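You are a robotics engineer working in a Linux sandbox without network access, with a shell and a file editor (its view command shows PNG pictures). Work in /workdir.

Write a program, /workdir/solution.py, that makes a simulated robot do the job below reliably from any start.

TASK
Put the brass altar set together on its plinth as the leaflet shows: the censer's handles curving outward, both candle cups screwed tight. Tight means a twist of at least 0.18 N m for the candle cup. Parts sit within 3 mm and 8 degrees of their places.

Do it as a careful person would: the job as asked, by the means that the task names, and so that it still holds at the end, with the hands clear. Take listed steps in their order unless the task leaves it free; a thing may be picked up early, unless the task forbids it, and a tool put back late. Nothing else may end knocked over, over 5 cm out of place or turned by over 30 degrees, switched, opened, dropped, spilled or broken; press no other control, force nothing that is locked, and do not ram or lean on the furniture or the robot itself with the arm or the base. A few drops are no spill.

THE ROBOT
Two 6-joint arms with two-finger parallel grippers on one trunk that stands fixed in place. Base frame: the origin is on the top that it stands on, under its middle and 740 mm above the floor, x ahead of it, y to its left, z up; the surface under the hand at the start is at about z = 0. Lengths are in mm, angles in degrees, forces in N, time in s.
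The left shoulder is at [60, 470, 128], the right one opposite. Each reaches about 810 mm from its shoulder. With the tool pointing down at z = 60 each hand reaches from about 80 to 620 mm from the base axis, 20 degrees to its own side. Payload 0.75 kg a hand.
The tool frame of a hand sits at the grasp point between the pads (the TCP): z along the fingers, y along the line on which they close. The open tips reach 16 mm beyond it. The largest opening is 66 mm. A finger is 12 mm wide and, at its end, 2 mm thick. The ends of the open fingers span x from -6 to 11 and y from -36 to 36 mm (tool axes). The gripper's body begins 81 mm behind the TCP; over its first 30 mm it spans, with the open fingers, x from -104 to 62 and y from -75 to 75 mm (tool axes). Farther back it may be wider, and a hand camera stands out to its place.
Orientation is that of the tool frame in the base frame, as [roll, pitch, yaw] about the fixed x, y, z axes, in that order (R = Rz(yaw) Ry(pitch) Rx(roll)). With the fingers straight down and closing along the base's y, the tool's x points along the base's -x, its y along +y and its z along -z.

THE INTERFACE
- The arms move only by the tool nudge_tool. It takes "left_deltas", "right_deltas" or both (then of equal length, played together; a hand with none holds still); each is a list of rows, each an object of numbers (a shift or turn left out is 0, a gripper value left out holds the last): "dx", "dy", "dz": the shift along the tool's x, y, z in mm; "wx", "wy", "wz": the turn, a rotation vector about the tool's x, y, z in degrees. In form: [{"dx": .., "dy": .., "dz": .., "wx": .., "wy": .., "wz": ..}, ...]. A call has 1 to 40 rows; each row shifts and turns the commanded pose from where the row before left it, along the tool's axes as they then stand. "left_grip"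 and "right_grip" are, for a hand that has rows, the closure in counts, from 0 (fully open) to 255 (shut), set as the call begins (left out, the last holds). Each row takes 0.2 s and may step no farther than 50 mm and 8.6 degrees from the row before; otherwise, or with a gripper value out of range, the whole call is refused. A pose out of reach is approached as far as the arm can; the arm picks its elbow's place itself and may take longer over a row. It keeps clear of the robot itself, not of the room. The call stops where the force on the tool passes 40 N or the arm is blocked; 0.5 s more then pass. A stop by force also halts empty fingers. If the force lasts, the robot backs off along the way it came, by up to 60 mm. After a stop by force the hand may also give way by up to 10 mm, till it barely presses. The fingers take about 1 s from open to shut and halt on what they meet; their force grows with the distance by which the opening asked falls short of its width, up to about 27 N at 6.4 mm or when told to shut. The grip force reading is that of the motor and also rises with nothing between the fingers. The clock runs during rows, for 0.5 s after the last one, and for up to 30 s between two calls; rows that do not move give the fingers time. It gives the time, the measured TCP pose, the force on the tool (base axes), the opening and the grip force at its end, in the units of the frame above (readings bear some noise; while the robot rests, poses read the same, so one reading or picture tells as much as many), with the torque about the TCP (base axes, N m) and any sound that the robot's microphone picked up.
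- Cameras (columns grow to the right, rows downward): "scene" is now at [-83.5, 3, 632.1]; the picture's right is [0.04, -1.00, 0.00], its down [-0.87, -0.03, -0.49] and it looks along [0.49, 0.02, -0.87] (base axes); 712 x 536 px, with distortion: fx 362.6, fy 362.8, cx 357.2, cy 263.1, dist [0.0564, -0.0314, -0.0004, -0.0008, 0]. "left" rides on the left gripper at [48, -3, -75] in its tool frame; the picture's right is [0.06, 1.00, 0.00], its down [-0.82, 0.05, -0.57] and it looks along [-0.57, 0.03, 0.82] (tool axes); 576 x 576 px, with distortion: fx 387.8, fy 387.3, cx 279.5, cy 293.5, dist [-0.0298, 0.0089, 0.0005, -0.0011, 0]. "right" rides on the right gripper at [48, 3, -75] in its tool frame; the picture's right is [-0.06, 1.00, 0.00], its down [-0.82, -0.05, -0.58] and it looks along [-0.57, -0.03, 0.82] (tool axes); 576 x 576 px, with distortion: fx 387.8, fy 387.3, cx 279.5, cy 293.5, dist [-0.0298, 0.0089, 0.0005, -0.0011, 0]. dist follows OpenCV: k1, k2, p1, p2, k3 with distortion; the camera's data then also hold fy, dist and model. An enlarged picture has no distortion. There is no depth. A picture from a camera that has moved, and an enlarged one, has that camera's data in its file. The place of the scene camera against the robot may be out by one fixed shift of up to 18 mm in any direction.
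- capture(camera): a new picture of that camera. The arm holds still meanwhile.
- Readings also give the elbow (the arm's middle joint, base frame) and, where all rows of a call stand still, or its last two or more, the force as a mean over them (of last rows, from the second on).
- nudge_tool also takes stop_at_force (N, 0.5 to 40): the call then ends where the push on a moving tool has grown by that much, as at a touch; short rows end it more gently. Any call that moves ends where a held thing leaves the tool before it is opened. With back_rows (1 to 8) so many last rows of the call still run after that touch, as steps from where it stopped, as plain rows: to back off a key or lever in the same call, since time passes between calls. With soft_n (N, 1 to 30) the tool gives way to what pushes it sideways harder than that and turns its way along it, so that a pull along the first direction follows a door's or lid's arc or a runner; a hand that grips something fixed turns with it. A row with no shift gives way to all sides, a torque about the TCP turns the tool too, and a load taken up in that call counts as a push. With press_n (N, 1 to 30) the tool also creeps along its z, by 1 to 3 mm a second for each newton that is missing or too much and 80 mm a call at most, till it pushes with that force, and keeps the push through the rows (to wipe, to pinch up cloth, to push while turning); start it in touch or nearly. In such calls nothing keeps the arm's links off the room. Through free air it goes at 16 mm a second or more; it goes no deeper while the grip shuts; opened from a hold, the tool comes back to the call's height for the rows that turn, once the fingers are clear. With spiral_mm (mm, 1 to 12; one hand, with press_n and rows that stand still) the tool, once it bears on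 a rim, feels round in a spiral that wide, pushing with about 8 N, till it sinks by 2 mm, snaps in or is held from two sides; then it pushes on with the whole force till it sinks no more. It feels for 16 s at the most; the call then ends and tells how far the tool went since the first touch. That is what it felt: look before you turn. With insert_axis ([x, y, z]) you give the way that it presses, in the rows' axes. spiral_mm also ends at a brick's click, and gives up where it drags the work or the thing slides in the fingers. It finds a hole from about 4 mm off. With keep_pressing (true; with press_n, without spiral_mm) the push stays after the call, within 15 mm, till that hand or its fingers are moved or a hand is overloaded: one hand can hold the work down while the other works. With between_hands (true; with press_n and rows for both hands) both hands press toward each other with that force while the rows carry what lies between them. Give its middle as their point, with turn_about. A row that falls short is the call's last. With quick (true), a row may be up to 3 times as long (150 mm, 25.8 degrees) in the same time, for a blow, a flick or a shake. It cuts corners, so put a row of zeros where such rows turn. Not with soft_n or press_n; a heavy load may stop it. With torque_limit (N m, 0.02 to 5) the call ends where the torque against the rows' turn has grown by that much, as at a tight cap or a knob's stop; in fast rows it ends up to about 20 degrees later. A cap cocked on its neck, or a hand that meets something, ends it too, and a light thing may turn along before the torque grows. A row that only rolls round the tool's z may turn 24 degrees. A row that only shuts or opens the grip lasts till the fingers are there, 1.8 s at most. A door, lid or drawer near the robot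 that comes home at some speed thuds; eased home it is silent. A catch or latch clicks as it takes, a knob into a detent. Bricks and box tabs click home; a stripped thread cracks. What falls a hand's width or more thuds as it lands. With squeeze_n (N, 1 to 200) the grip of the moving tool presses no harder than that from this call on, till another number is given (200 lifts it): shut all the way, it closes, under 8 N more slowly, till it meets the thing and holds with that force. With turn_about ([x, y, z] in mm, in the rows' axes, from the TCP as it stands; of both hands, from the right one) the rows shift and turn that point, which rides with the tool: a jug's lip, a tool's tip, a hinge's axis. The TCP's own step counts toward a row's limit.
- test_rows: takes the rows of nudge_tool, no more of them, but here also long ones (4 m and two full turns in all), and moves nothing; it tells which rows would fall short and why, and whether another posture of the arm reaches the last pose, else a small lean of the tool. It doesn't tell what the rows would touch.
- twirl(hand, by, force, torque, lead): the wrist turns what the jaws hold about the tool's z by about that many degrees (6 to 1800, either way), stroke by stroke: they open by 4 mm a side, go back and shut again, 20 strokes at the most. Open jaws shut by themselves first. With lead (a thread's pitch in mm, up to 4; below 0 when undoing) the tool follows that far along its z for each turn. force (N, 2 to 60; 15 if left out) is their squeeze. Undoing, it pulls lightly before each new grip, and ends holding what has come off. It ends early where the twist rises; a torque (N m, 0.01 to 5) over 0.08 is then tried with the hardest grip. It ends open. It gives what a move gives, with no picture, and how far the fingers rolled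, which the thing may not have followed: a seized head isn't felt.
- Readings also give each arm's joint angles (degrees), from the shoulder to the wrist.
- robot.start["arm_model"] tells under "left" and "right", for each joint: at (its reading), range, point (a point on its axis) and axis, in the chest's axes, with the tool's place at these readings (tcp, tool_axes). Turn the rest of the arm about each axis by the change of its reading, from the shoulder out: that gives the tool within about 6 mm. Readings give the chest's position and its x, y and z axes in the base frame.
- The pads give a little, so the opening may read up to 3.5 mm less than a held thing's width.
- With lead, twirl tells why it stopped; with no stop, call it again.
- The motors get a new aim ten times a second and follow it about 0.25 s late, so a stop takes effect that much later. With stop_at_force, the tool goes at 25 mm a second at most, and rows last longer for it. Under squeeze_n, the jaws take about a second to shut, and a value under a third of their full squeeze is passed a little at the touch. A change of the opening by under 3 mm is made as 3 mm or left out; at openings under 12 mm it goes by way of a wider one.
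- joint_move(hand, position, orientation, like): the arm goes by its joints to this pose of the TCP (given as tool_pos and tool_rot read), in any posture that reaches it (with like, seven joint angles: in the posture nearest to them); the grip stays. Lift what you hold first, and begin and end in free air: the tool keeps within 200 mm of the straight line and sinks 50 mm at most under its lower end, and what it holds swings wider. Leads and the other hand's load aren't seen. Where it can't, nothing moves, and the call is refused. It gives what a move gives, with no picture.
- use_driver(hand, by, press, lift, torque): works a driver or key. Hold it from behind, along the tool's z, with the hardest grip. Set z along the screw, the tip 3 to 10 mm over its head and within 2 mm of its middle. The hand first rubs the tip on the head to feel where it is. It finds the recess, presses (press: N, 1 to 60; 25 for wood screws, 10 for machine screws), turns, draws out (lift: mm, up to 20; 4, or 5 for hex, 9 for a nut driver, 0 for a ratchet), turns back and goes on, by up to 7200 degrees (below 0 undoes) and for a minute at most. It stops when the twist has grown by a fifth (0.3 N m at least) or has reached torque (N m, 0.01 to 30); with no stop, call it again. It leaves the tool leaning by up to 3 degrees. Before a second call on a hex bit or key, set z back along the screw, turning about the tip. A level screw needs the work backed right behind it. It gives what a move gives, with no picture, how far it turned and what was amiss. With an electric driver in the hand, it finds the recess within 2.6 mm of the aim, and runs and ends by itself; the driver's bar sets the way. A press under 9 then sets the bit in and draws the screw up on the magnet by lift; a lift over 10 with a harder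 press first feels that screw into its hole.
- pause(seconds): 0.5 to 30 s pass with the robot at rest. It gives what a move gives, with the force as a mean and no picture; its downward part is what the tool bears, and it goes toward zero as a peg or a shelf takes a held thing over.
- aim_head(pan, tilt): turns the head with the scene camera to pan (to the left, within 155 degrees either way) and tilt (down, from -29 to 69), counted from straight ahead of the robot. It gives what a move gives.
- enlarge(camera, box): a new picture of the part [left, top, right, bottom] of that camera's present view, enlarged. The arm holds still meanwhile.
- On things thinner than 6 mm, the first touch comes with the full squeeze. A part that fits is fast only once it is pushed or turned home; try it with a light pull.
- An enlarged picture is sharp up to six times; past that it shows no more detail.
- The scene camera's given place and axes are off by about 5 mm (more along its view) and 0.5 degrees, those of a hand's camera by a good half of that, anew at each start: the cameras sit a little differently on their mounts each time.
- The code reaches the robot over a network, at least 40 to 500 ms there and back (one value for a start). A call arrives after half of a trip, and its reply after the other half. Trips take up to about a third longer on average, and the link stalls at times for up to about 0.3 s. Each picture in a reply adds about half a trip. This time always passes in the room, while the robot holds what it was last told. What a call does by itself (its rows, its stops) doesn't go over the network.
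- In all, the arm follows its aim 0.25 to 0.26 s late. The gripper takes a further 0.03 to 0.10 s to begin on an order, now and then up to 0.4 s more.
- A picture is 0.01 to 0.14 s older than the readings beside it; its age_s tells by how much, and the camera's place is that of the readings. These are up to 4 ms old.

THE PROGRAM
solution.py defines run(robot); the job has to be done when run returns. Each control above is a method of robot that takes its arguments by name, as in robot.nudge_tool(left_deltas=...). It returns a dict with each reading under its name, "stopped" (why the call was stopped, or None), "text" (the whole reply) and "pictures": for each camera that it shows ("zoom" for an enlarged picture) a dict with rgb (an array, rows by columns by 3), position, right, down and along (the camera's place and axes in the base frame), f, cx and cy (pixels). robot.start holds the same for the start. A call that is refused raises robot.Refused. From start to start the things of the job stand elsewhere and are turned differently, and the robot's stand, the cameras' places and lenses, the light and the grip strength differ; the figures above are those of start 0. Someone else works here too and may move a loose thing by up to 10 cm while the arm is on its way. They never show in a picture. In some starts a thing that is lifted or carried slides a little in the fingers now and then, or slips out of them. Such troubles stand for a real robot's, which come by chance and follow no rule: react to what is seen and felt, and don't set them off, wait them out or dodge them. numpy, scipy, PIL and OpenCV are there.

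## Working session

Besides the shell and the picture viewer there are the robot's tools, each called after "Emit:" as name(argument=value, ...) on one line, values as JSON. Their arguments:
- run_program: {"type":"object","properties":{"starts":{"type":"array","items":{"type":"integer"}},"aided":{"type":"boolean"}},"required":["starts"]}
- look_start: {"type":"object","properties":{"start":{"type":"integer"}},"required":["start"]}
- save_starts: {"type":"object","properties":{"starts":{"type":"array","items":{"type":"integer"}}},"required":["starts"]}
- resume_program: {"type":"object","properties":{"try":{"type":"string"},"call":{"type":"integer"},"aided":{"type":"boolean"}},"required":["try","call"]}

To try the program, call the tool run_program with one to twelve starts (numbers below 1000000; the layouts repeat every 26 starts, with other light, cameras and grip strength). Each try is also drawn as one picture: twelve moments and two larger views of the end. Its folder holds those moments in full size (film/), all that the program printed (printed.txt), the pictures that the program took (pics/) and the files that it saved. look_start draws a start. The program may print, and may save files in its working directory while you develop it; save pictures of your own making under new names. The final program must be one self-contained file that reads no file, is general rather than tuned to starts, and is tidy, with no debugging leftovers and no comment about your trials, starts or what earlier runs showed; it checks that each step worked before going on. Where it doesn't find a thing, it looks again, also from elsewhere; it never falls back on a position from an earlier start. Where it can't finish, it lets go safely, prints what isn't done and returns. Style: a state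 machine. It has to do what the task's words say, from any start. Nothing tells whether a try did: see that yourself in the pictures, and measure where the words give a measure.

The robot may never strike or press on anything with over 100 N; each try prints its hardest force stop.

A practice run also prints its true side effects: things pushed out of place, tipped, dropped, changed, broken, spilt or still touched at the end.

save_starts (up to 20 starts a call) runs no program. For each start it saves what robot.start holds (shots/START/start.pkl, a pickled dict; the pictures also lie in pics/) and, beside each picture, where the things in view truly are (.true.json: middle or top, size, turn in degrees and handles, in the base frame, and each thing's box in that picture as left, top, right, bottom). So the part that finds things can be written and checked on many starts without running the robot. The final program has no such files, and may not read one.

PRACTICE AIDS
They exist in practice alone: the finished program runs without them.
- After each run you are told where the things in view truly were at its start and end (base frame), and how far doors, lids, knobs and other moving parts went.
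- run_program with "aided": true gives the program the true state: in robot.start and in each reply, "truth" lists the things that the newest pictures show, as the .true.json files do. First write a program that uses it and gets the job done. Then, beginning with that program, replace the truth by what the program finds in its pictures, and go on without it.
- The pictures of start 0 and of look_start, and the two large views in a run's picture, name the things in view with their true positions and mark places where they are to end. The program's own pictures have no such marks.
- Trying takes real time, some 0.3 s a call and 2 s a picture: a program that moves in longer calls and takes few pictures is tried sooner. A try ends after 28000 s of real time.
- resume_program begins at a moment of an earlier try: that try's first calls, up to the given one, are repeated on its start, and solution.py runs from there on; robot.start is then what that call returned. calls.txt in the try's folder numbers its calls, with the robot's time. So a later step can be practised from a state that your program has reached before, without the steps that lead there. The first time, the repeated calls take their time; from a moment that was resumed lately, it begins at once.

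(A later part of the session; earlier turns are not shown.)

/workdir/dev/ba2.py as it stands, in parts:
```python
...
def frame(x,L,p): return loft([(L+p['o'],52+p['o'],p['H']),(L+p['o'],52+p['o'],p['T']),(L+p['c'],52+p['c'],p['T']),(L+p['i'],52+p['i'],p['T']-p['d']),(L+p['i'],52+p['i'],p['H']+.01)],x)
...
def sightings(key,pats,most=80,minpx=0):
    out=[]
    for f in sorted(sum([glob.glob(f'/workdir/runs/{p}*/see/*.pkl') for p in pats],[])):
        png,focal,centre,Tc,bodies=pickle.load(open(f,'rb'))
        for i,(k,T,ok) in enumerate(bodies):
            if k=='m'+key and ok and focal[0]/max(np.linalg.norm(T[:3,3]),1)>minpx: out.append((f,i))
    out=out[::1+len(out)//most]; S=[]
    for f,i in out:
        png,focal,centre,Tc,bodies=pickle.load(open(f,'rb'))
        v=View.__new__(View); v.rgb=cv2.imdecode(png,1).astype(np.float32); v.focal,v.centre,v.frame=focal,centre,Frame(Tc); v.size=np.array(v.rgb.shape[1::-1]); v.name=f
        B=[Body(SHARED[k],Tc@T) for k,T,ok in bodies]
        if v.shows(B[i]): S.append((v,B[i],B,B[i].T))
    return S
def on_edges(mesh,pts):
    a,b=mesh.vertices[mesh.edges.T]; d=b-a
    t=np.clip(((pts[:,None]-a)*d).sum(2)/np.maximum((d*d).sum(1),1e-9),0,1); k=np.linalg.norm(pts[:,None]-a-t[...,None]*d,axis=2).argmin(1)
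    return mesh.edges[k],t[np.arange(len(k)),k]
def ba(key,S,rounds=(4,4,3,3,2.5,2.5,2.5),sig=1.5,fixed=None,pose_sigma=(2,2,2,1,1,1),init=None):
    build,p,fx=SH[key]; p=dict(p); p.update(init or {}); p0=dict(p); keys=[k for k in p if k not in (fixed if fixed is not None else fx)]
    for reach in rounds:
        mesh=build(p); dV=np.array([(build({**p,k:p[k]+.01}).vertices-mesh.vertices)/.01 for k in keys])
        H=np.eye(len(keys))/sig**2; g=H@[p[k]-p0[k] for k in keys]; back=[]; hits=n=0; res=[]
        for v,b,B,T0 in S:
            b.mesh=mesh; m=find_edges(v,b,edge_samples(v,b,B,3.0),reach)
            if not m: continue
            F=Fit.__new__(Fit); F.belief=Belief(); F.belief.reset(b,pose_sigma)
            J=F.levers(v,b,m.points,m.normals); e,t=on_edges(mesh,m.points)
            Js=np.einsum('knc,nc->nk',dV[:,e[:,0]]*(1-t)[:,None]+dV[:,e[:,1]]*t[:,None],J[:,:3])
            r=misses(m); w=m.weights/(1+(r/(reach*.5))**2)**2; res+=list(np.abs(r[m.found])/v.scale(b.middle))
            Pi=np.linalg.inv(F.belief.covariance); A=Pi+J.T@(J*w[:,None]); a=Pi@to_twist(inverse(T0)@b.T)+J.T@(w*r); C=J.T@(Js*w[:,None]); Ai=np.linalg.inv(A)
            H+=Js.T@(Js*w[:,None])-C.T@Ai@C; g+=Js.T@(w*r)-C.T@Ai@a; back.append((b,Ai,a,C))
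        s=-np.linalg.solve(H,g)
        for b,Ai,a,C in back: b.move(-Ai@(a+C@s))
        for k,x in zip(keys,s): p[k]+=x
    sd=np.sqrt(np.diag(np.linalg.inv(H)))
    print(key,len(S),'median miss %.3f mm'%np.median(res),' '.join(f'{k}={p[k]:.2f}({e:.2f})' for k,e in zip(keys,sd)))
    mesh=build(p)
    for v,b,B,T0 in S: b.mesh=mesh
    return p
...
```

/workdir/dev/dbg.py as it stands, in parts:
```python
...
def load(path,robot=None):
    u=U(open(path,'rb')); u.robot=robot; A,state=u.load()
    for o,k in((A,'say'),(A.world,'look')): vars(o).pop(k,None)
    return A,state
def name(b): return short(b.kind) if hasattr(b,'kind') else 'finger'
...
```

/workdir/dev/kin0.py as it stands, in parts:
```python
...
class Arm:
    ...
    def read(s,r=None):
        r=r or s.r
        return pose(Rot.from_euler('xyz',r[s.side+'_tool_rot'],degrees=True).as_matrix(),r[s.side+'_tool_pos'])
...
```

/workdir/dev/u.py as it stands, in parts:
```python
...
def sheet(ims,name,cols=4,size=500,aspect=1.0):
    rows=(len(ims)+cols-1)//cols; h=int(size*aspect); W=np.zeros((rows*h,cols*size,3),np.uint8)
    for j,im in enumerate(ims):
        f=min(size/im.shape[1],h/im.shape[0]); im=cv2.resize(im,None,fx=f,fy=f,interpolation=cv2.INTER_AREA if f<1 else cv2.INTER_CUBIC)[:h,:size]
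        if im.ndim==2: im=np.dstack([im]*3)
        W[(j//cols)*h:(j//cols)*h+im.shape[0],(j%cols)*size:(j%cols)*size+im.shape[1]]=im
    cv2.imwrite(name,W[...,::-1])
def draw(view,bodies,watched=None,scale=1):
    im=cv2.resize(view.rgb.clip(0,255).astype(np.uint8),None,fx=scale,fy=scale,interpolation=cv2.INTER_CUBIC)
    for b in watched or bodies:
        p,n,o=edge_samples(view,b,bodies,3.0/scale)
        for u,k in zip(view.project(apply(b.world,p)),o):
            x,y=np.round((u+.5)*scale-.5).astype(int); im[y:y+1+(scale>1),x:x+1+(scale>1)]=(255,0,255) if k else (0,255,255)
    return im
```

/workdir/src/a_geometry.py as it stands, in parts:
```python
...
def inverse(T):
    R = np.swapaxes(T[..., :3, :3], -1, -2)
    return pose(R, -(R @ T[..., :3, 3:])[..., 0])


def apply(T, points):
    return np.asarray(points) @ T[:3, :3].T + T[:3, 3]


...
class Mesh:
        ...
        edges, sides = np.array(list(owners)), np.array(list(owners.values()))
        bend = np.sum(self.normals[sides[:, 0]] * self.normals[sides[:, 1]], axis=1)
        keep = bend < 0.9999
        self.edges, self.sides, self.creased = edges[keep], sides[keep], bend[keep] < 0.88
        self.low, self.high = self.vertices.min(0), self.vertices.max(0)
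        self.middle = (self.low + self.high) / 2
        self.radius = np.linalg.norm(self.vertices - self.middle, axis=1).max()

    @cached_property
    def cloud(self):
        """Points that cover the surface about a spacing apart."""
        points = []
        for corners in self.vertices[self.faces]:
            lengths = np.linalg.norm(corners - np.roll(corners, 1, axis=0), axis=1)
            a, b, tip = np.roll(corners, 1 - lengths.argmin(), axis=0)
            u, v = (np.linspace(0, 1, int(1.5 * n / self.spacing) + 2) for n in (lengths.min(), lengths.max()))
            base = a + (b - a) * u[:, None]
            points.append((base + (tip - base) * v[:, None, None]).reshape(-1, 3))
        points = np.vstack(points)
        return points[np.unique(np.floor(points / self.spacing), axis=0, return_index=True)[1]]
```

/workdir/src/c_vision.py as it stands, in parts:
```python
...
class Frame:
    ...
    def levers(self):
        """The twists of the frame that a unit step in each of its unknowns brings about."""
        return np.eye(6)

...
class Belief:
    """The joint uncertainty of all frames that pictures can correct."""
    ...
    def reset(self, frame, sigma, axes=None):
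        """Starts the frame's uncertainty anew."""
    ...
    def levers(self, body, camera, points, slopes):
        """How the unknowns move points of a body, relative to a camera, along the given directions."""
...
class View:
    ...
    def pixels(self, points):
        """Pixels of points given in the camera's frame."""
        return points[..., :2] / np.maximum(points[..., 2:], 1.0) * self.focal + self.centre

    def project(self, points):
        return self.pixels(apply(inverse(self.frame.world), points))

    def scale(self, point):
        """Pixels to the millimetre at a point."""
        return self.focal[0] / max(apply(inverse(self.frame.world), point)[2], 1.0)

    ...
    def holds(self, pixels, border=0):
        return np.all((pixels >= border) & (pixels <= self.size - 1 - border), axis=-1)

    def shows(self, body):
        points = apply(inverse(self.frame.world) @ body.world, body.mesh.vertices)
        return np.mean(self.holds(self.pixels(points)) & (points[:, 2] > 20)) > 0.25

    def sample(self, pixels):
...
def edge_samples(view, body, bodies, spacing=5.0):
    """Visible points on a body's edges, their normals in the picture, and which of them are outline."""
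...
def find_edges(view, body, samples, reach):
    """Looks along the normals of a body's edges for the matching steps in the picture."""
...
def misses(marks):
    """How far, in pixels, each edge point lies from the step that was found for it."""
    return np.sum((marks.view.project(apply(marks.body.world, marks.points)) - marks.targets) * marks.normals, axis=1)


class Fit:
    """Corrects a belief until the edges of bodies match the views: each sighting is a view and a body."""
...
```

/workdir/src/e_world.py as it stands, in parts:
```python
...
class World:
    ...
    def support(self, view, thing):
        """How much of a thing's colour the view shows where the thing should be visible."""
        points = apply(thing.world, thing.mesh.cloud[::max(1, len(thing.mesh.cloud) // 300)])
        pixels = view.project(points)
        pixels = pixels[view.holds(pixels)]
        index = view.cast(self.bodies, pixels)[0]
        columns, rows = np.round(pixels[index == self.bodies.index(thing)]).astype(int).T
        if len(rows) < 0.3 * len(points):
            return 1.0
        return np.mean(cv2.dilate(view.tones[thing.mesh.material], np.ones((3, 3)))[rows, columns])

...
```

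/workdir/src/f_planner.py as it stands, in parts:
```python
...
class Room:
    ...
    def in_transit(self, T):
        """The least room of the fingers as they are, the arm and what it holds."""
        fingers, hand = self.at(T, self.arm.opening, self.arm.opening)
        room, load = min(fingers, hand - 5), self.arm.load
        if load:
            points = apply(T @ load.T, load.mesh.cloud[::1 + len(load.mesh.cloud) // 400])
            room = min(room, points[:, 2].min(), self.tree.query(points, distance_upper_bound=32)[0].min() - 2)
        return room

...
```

View /tmp/x.png

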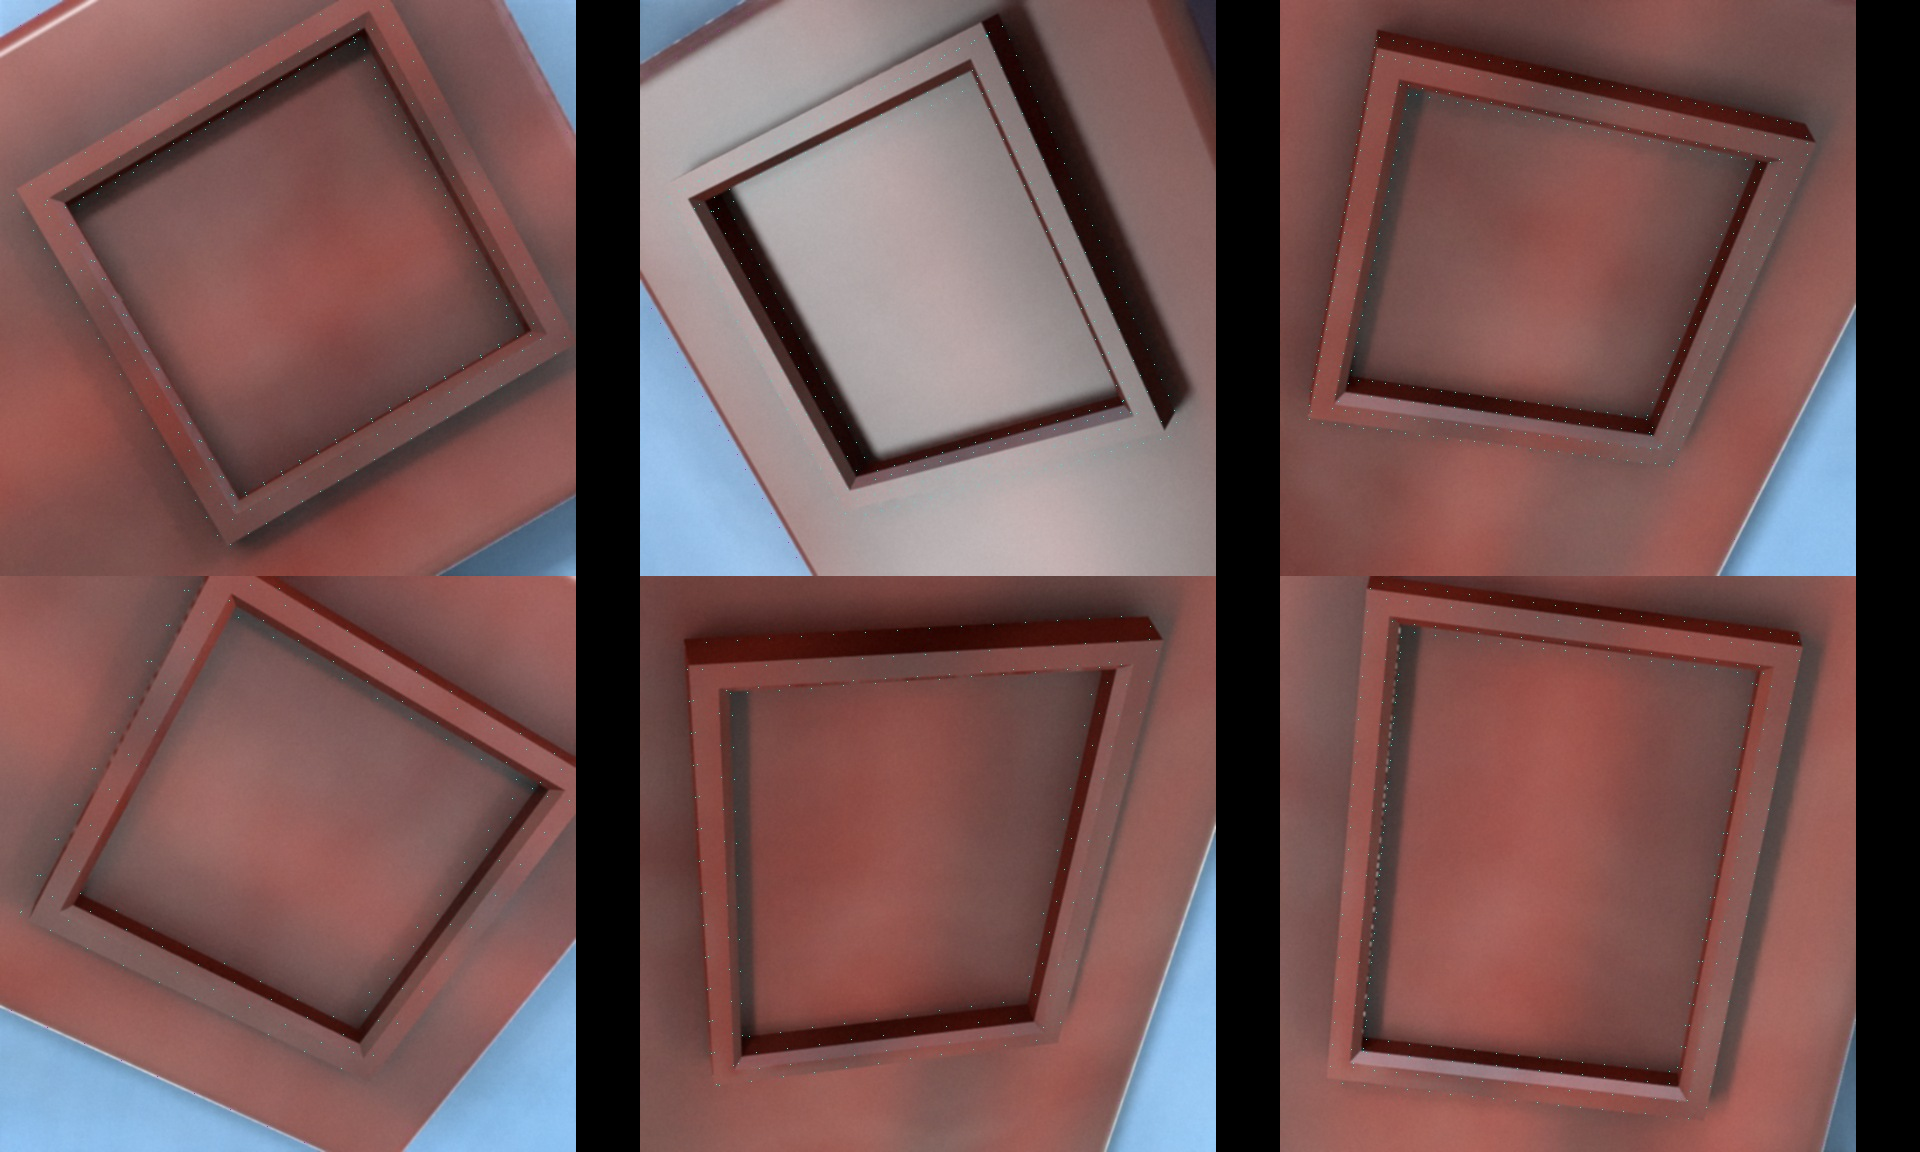

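```bash
cd /workdir; python - <<'E'
import re
s=open('src/c_vision.py').read()
s=s.replace('''        points = apply(inverse(self.frame.world) @ body.world, body.mesh.vertices)
        return np.mean(self.holds(self.pixels(points)) & (points[:, 2] > 20)) > 0.25
''','''        """Whether a fair part of a body, or a large patch of it, lies in the picture."""
        points = apply(inverse(self.frame.world) @ body.world, body.mesh.sparse)
        share = np.mean(self.holds(self.pixels(points)) & (points[:, 2] > 20))
        return share > min(0.5, (25 / body.mesh.radius) ** 2)
''')
open('src/c_vision.py','w').write(s)
s=open('src/a_geometry.py').read()
s+='''
    @cached_property
    def sparse(self):
        return self.cloud[::1 + len(self.cloud) // 400]
'''
open('src/a_geometry.py','w').write(s)
s=open('src/e_world.py').read()
s=s.replace("thing.mesh.cloud[::max(1, len(thing.mesh.cloud) // 300)]","thing.mesh.sparse")
open('src/e_world.py','w').write(s)
s=open('src/f_planner.py').read()
s=s.replace("load.mesh.cloud[::1 + len(load.mesh.cloud) // 400]","load.mesh.sparse")
open('src/f_planner.py','w').write(s)
s=open('dev/ba2.py').read()
s=s.replace('''        if v.shows(B[i]): S.append((v,B[i],B,B[i].T))
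''','''        if S and S[-1][0].name[:-6]==f[:-6] and np.allclose(S[-1][0].frame.world,Tc) and np.allclose(S[-1][1].T,B[i].T): B=S[-1][2]
        if v.shows(B[i]): S.append((v,B[i],B,B[i].T))
''')
s=s.replace('''        for v,b,B,T0 in S:
            b.mesh=mesh; m=find_edges(v,b,edge_samples(v,b,B,3.0),reach)
            if not m: continue
            F=Fit.__new__(Fit); F.belief=Belief(); F.belief.reset(b,pose_sigma)
            J=F.levers(v,b,m.points,m.normals); e,t=on_edges(mesh,m.points)
            Js=np.einsum('knc,nc->nk',dV[:,e[:,0]]*(1-t)[:,None]+dV[:,e[:,1]]*t[:,None],J[:,:3])
            r=misses(m); w=m.weights/(1+(r/(reach*.5))**2)**2; res+=list(np.abs(r[m.found])/v.scale(b.middle))
''','''        for b,group in itertools.groupby(S,key=lambda s:s[1]):
            rows=[]
            for v,b,B,T0 in group:
                b.mesh=mesh; m=find_edges(v,b,edge_samples(v,b,B,3.0),reach)
                if not m: continue
                F=Fit.__new__(Fit); F.belief=Belief(); F.belief.reset(b,pose_sigma)
                J=F.levers(v,b,m.points,m.normals); e,t=on_edges(mesh,m.points)
                Js=np.einsum('knc,nc->nk',dV[:,e[:,0]]*(1-t)[:,None]+dV[:,e[:,1]]*t[:,None],J[:,:3])
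                r=misses(m); w=m.weights/(1+(r/(reach*.5))**2)**2; res+=list(np.abs(r[m.found])/v.scale(b.middle)); rows.append((J,Js,r,w))
            if not rows: continue
            J,Js,r,w=map(np.concatenate,zip(*rows))
''')
open('dev/ba2.py','w').write(s)
E
cd dev; cat > t23.py <<'E'
from ba2 import *
S=sightings('plinth',['012'])
p=ba('plinth',S,rounds=(4,4,4,4,4,3,3,2.5,2.5,2.5),fixed=['P','H'],init=dict(r=4,o=12,c=4.5,i=1.5,d=1.5))
ims=[draw(v,B,[b],1) for v,b,B,_ in S]
sheet(ims[2:4]+ims[8:12],'/tmp/x.png',3,640,.9)
E
python t23.py
```

```text
plinth 16 median miss 0.167 mm L=370.08(0.22) W=110.07(0.17) r=5.18(0.24) o=11.45(0.08) c=4.24(0.09) i=1.21(0.07) d=1.49(0.08) T=29.77(0.07) M=72.05(0.12)
```

View /tmp/x.png

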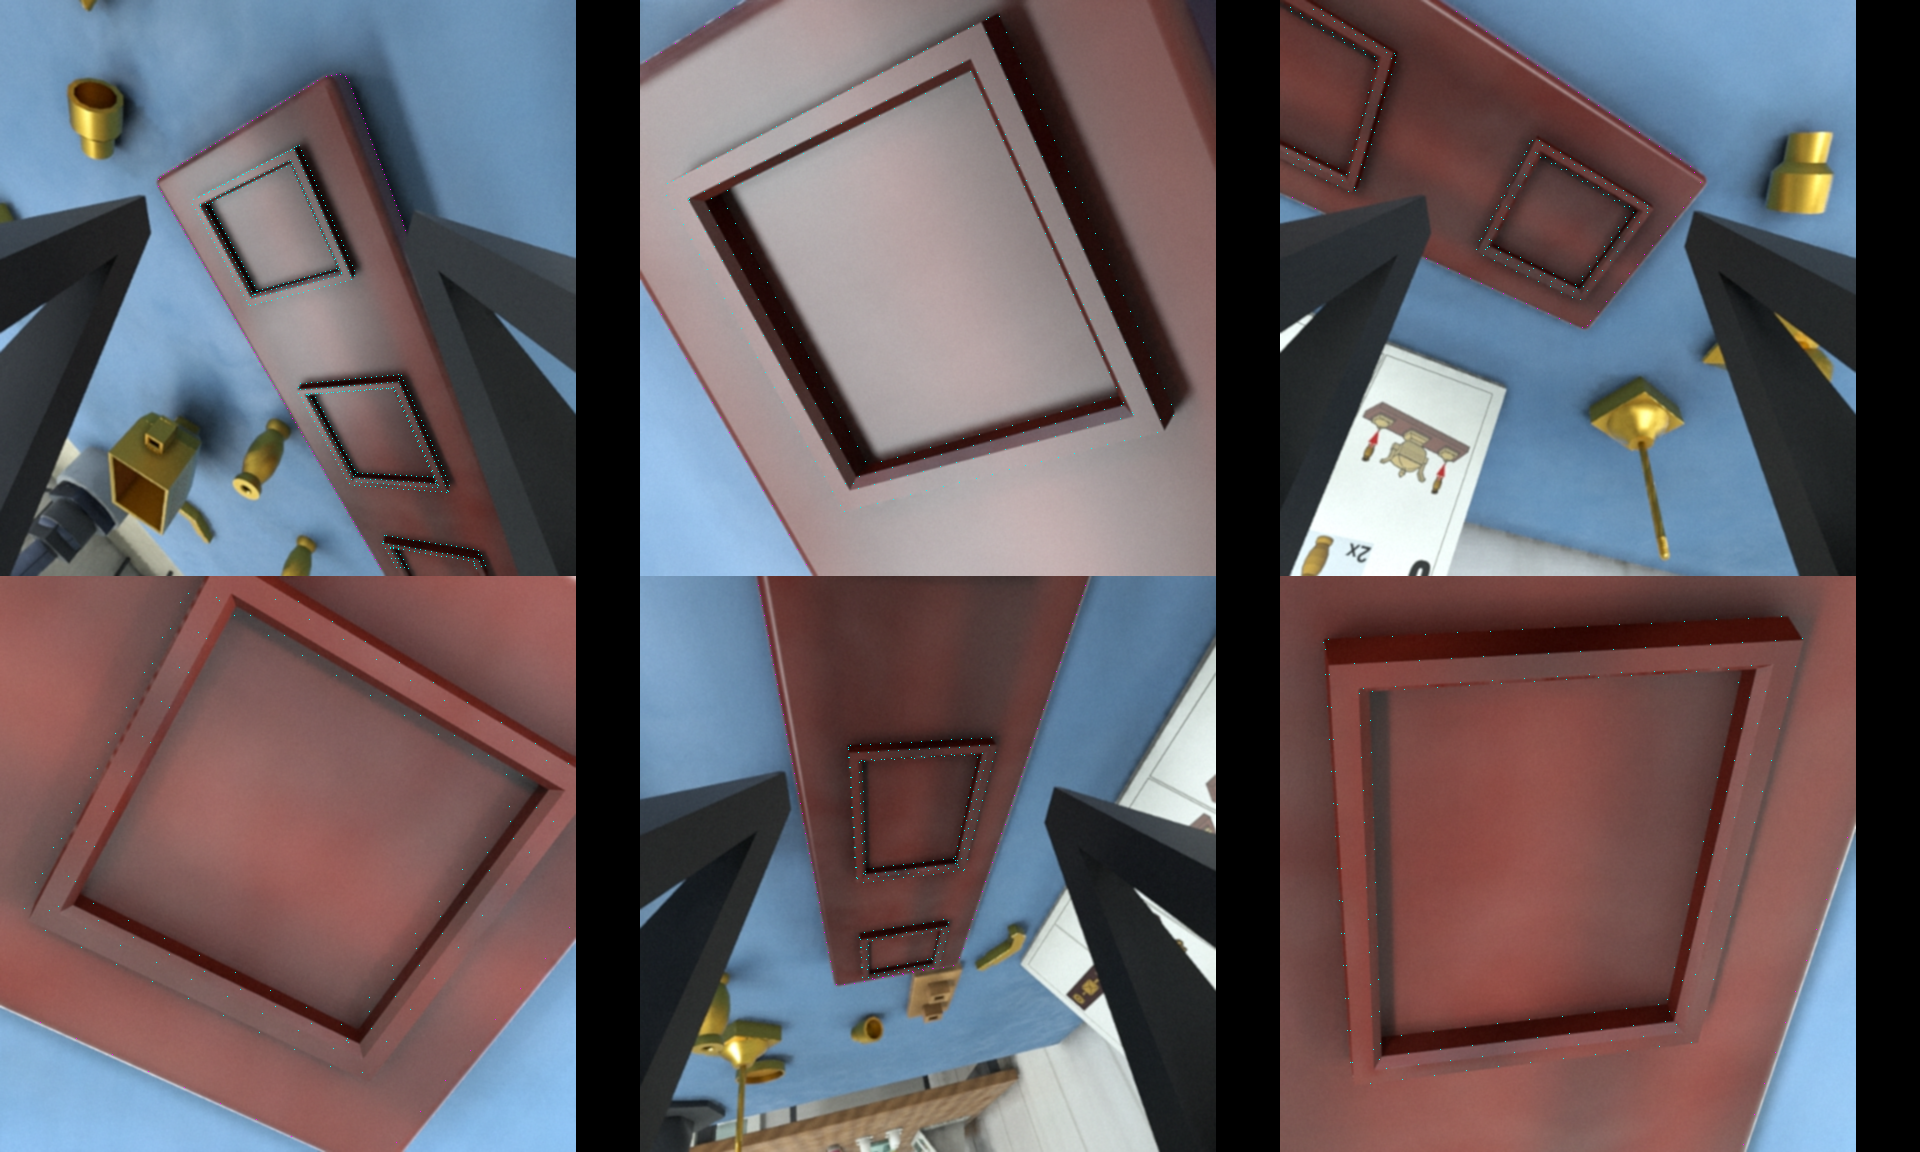

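```bash
cd /workdir/dev; cat > t23.py <<'E'
from ba2 import *
S=sightings('plinth',['012'])
p=ba('plinth',S,rounds=(4,4,4,4,4,3,3,2.5,2.5,2.5),fixed=['P','H'],init=dict(r=4,o=12,c=4.5,i=1.5,d=1.5))
ims=[]
for v,b,B,_ in S[::2]:
    im=draw(v,B,[b],5)
    for c in [(185,55),(185,-55),(-185,55),(-185,-55)]:
        u=v.project(apply(b.world,(*c,18)))
        if v.holds(u,40) and v.scale(apply(b.world,(*c,18)))>1.4:
            x,y=(u*5).astype(int); ims.append((255*(im[y-200:y+200,x-200:x+200]/255)**.7).astype(np.uint8))
sheet(ims[:12],'/tmp/x.png',4,480,1)
E
python t23.py
```

```text
plinth 16 median miss 0.167 mm L=370.08(0.22) W=110.07(0.17) r=5.18(0.24) o=11.45(0.08) c=4.24(0.09) i=1.21(0.07) d=1.49(0.08) T=29.77(0.07) M=72.05(0.12)
```

View /tmp/x.png

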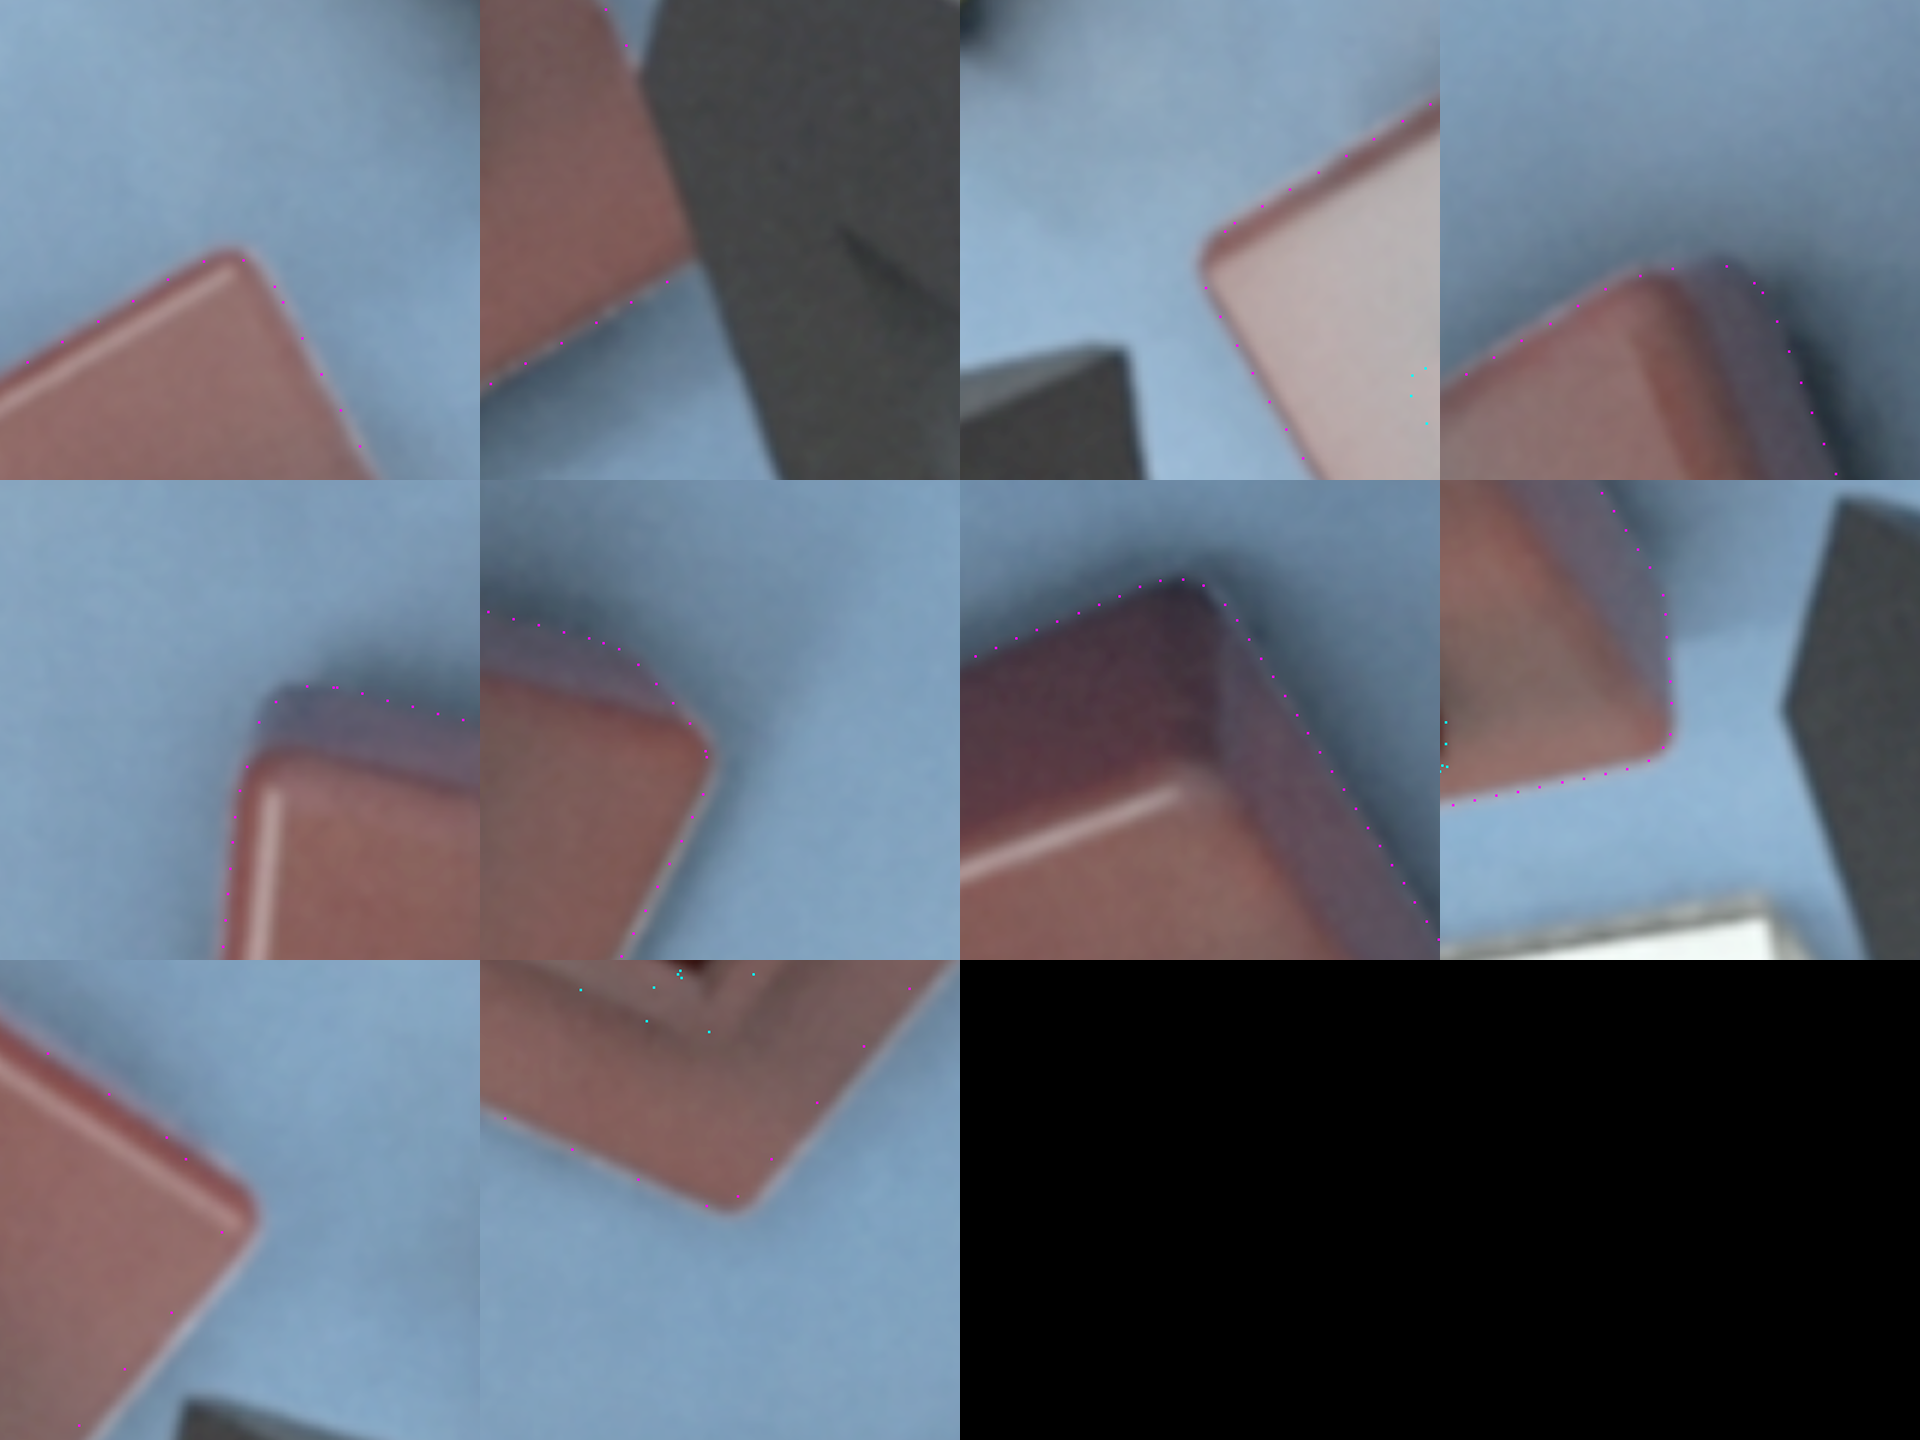

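```bash
cd /workdir; python - <<'E'
import json
d=json.load(open('shots/0/pics/000_scene.true.json'))
print({k:v for k,v in d.items() if k!='things'})
for t in d['things']: print(t)
E
cat runs/011_start0/trace.txt 2>/dev/null | cut -c1-170 | tail -120 || tail -120 runs/011_start0/printed.txt | cut -c1-170
```

```text
{'time_s': 0.0}
{'name': 'altar plinth', 'centre': [420.0, 100.0, 15.0], 'size': [370.0, 110.0, 30.0], 'yaw': -90.0, 'tilt': 0, 'foot_top_z': [0.0, 30.0], 'box': [230, 170, 411, 222]}
{'name': 'censer stand', 'centre': [151.0, 304.0, 19.0], 'size': [72.0, 52.0, 38.0], 'yaw': 72.0, 'tilt': 0, 'foot_top_z': [0.0, 38.0], 'box': [168, 291, 222, 333]}
{'name': 'censer bowl', 'centre': [212.0, 77.0, 36.0], 'size': [134.0, 56.0, 72.0], 'yaw': 46.0, 'tilt': 0, 'foot_top_z': [0.0, 72.0], 'box': [293, 242, 354, 305]}
{'name': 'censer lid', 'centre': [416.0, 400.0, 31.0], 'size': [96.0, 58.0, 61.0], 'yaw': -174.0, 'tilt': 0, 'foot_top_z': [0.0, 61.0], 'box': [163, 176, 199, 213]}
{'name': 'censer handle', 'centre': [522.0, -101.0, 6.0], 'size': [32.0, 12.0, 69.0], 'yaw': 143.0, 'tilt': 90, 'foot_top_z': [0.0, 12.0], 'box': [400, 156, 431, 172]}
{'name': 'candlestick foot', 'centre': [538.0, 372.0, 55.0], 'size': [52.0, 52.0, 109.0], 'yaw': -16.0, 'tilt': 0, 'foot_top_z': [0.0, 109.0], 'box': [190, 114, 225, 165]}
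{'name': 'candlestick stem', 'centre': [325.0, 80.0, 28.0], 'size': [25.0, 25.0, 56.0], 'yaw': 75.0, 'tilt': 0, 'foot_top_z': [0.0, 56.0], 'box': [322, 216, 335, 241]}
{'name': 'drip dish', 'centre': [69.0, 273.0, 8.0], 'size': [58.0, 58.0, 16.0], 'yaw': -179.0, 'tilt': 0, 'foot_top_z': [0.0, 16.0], 'box': [181, 339, 220, 377]}
{'name': 'censer handle', 'centre': [112.0, -69.0, 6.0], 'size': [32.0, 12.0, 69.0], 'yaw': 169.0, 'tilt': 90, 'foot_top_z': [0.0, 12.0], 'box': [384, 329, 427, 346]}
{'name': 'candlestick foot', 'centre': [265.0, -203.0, 55.0], 'size': [52.0, 52.0, 109.0], 'yaw': 44.0, 'tilt': 0, 'foot_top_z': [0.0, 109.0], 'box': [454, 234, 495, 284]}
{'name': 'candlestick stem', 'centre': [273.0, -77.0, 28.0], 'size': [25.0, 25.0, 56.0], 'yaw': 18.0, 'tilt': 0, 'foot_top_z': [0.0, 56.0], 'box': [402, 241, 416, 266]}
{'name': 'drip dish', 'centre': [257.0, -318.0, 8.0], 'size': [58.0, 58.0, 16.0], 'yaw': -73.0, 'tilt': 0, 'foot_top_z': [0.0, 16.0], 'box': [521, 255, 555, 285]}
{'name': 'candle cup', 'centre': [340.0, 326.0, 13.0], 'size': [27.0, 27.0, 36.0], 'yaw': -150.0, 'tilt': 76, 'foot_top_z': [-4.0, 31.0], 'box': [198, 211, 216, 233]}
{'name': 'candle cup', 'centre': [389.0, -239.0, 13.0], 'size': [27.0, 27.0, 36.0], 'yaw': -123.0, 'tilt': 76, 'foot_top_z': [-4.0, 31.0], 'box': [474, 201, 496, 221]}
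{'name': 'handle block', 'centre': [465.0, -180.0, 12.0], 'size': [110.0, 50.0, 24.0], 'yaw': -90.0, 'tilt': 0, 'foot_top_z': [0.0, 24.0], 'box': [426, 175, 480, 196]}
{'name': 'altar set leaflet', 'centre': [659.0, 61.0, 133.0], 'size': [420.0, 193.0, 265.0], 'yaw': -90.0, 'tilt': 0, 'foot_top_z': [0.0, 265.0], 'box': [234, -16, 446, 154]}
[0 0s 0r] begin 
[21 12s 24r] calibrate 
   look 1 s1.6 finger:100 finger:76 
   look 2 s1.5 finger:100 finger:79 
   look 3 s5.6 plinth:76 bowl:70 lid:97 foot:90 stem:90 cup:67 handle:84 NOT stem cup
   look 4 s4.4 plinth:83 dish:84 foot:97 stem:100 stem:100 cup:95 handle:87 NOT bowl handle cup
   look 5 s3.2 plinth:88 lid:73 foot:93 stem:87 cup:64 NOT handle
   look 6 s1.4 finger:100 NOT finger
   look 7 s1.8 finger:100 finger:90 
   look 8 s2.4 plinth:96 bowl:82 lid:77 foot:89 stem:96 stem:96 cup:94 handle:84 
   look 9 s3.0 plinth:98 bowl:92 stem:97 stem:95 cup:94 handle:100 NOT foot
   look 10 s3.4 plinth:84 bowl:72 stand:90 lid:90 foot:95 stem:100 stem:100 cup:72 handle:93 NOT dish
[43 81s 57r] choose 
[43 81s 57r] reach take:l0 seat:l1 second foot
   look 11 s2.2 foot:100 
[46 88s 61r] grasp 
   look 12 s3.6 foot:91 
[52 99s 68r] decide 
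[52 99s 68r] align seat:l1 second foot
   look 13 s3.5 foot:87/99 plinth:-/75 
   look 14 s3.5 foot:84/98 plinth:100/75 
[65 119s 85r] insert 
  height 7.8 side [ 0.9 -1.6] force [3.5, -3.0, 11.4]
  height 7.4 side [ 0.4 -1.6] force [4.4, -4.9, 14.9]
  height 7.4 side [ 0.4 -1.6] force [1.8, -3.2, 12.6]
   look 15 s3.9 foot:62/80 plinth:-/76 
  seated at [-1.4 -1.   8.5 -1.3 -1.3 -0.3]
  spiral clock: 145.6 left_tool_pos: [429.2, 225.9, 81.2] left_tool_rot: [-176.0, -3.3, -88.0] left_force: [-7.0, 5.2, 5.9] left_mean force: [0.47, 1.09, 8.59] left_torqu
   look 16 s10.3 foot:62/93 plinth:66/71 
  seated at [ -4.  -10.3   6.5  -3.1  -0.4  -7. ]
[75 147s 113r] release 
   look 17 s14.1 foot:97/97 plinth:88/73 
  released at [-4.6 -9.   7.4 -2.1 -0.1 -7.9]
[79 153s 118r] choose 
[79 153s 118r] reach take:r20 seat:r18 first foot
   look 18 s3.3 foot:100 
[83 167s 125r] grasp 
   look 19 s0.4 foot:82 
[88 176s 130r] decide 
[88 176s 130r] align seat:r18 first foot
   look 20 s2.5 foot:80/91 plinth:81/100 
   look 21 s1.5 foot:81/91 plinth:75/100 
[103 204s 153r] insert 
  height 5.1 side [-0.  -0.9] force [2.4, 4.8, 4.8]
  height 1.7 side [-0.3 -0.4] force [2.5, 3.9, 3.0]
  height 0.9 side [-0.7  0.1] force [2.9, 7.7, 9.7]
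  height 0.8 side [-0.9  0.1] force [2.0, 6.6, 10.9]
  height 0.7 side [-1.1  0.1] force [1.5, 4.1, 9.8]
   look 22 s2.7 foot:78/100 plinth:84/90 
  seated at [ 0.3 -0.7  1.4  0.6 -0.5 -0.7]
[110 212s 161r] release 
   look 23 s2.8 foot:85/98 plinth:87/75 
  released at [ 0.6 -0.2  1.4  1.4 -1.9 -0.5]
[114 218s 167r] choose 
[114 218s 167r] reach take:l0 seat:l2 stand
   look 24 s3.1 stand:76 
[119 238s 175r] grasp 
   look 25 s0.9 stand:96 
[124 246s 181r] decide 
[124 246s 181r] align seat:l3 stand
   look 26 s4.6 stand:86/99 plinth:77/- foot:-/98 foot:95/93 
   look 27 s1.8 stand:91/94 plinth:78/- foot:-/96 foot:95/95 
[133 263s 196r] insert 
  height 5.6 side [-0.1  0.3] force [0.3, -1.3, 8.3]
  height 5.5 side [-0.1  0.3] force [0.7, -0.5, 10.7]
  height 5.5 side [-0.2  0.3] force [1.7, -1.4, 10.9]
   look 28 s1.8 stand:91/83 plinth:73/- foot:-/95 foot:90/93 
  seated at [-0.1  0.3  5.5 -0.3  0.7  0.4]
the left arm was stopped: stopped in row 2 (left hand): it sank and bears again, or is held from two sides; the commanded pose is now the measured one
   look 29 s4.1 stand:99/97 foot:-/98 foot:91/77 NOT plinth
  seated at [-7.2  1.   5.1 -1.2  5.1  0. ]
[143 290s 226r] release 
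   look 30 s8.8 stand:95/98 plinth:72/- foot:-/98 foot:95/93 
  released at [-7.3  0.5  3.8 -2.4  5.1  0. ]
[147 296s 230r] choose 
[147 296s 230r] reach take:l0 seat:l5 bowl
   look 31 s2.5 bowl:100 
[150 306s 236r] grasp 
   look 32 s0.9 bowl:100 
[157 317s 243r] decide 
[157 317s 243r] align seat:l5 bowl
   look 33 s2.3 bowl:95/79 foot:-/98 foot:100/96 stand:-/100 NOT plinth
   look 34 s1.2 bowl:95/83 foot:-/95 foot:100/95 stand:-/98 NOT plinth
[170 341s 264r] insert 
  height 7.5 side [-0.5  0.4] force [2.5, -0.8, 0.2]
  height 0.6 side [-0.4  0.7] force [0.2, 2.2, 3.0]
  height 0.5 side [-0.2  0.4] force [-2.8, 4.9, 8.2]
  height 0.5 side [-0.   0.3] force [-5.2, 6.5, 3.7]
   look 35 s1.1 bowl:97/81 foot:-/97 foot:100/96 stand:-/100 NOT plinth
  seated at [-0.1  0.   0.5  0.  -0.1 -0.2]
[176 347s 273r] release 
   look 36 s2.5 bowl:100/81 plinth:87/- foot:-/97 foot:88/96 stand:-/95 
  released at [-0.3  0.1  0.4 -0.4 -0.1 -0.2]
[180 353s 277r] choose 
[180 353s 277r] reach take:l10 seat:l12 lid
   look 37 s0.9 lid:100 
[184 366s 284r] grasp 
   look 38 s0.5 lid:93 
[189 374s 289r] decide 
[189 374s 289r] align seat:l11 lid
   look 39 s2.0 lid:85/84 plinth:79/- foot:96/99 foot:91/- stand:-/100 bowl:86/79 
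   look 40 s2.7 lid:89/92 plinth:75/- foot:-/98 foot:89/- stand:-/91 bowl:85/77 
[198 397s 307r] insert 
  height 4.5 side [0.8 0.2] force [-0.9, 1.7, 1.5]
  height 3.0 side [0.9 0. ] force [13.2, -13.3, 4.1]
  height 2.8 side [ 1.6 -0.5] force [3.2, -1.9, 13.5]
  height 2.6 side [ 1.4 -0.3] force [-4.9, 6.7, 4.4]
   look 41 s4.7 lid:95/92 plinth:66/- foot:-/96 foot:87/100 stand:-/95 bowl:80/64 
  seated at [-0.4 -1.2  3.1 -0.5 -1.   0.1]
  spiral clock: 424.9 left_tool_pos: [417.8, 94.6, 170.6] left_tool_rot: [170.0, -13.0, 6.5] left_force: [-3.7, 7.8, 8.0] left_mean force: [-0.48, 2.93, 10.99] left_torqu
   look 42 s10.1 lid:87/97 plinth:84/- foot:-/98 foot:87/100 NOT stand bowl
  seated at [-1.6 -2.4  2.5 -2.2 -1.2 -0.6]
[209 426s 347r] release 
   look 43 s3.7 lid:100/82 plinth:69/- foot:100/97 foot:84/100 NOT stand bowl
  released at [-1.6 -1.2  3.   0.2 -0.  -0.8]
[213 432s 353r] choose 
```

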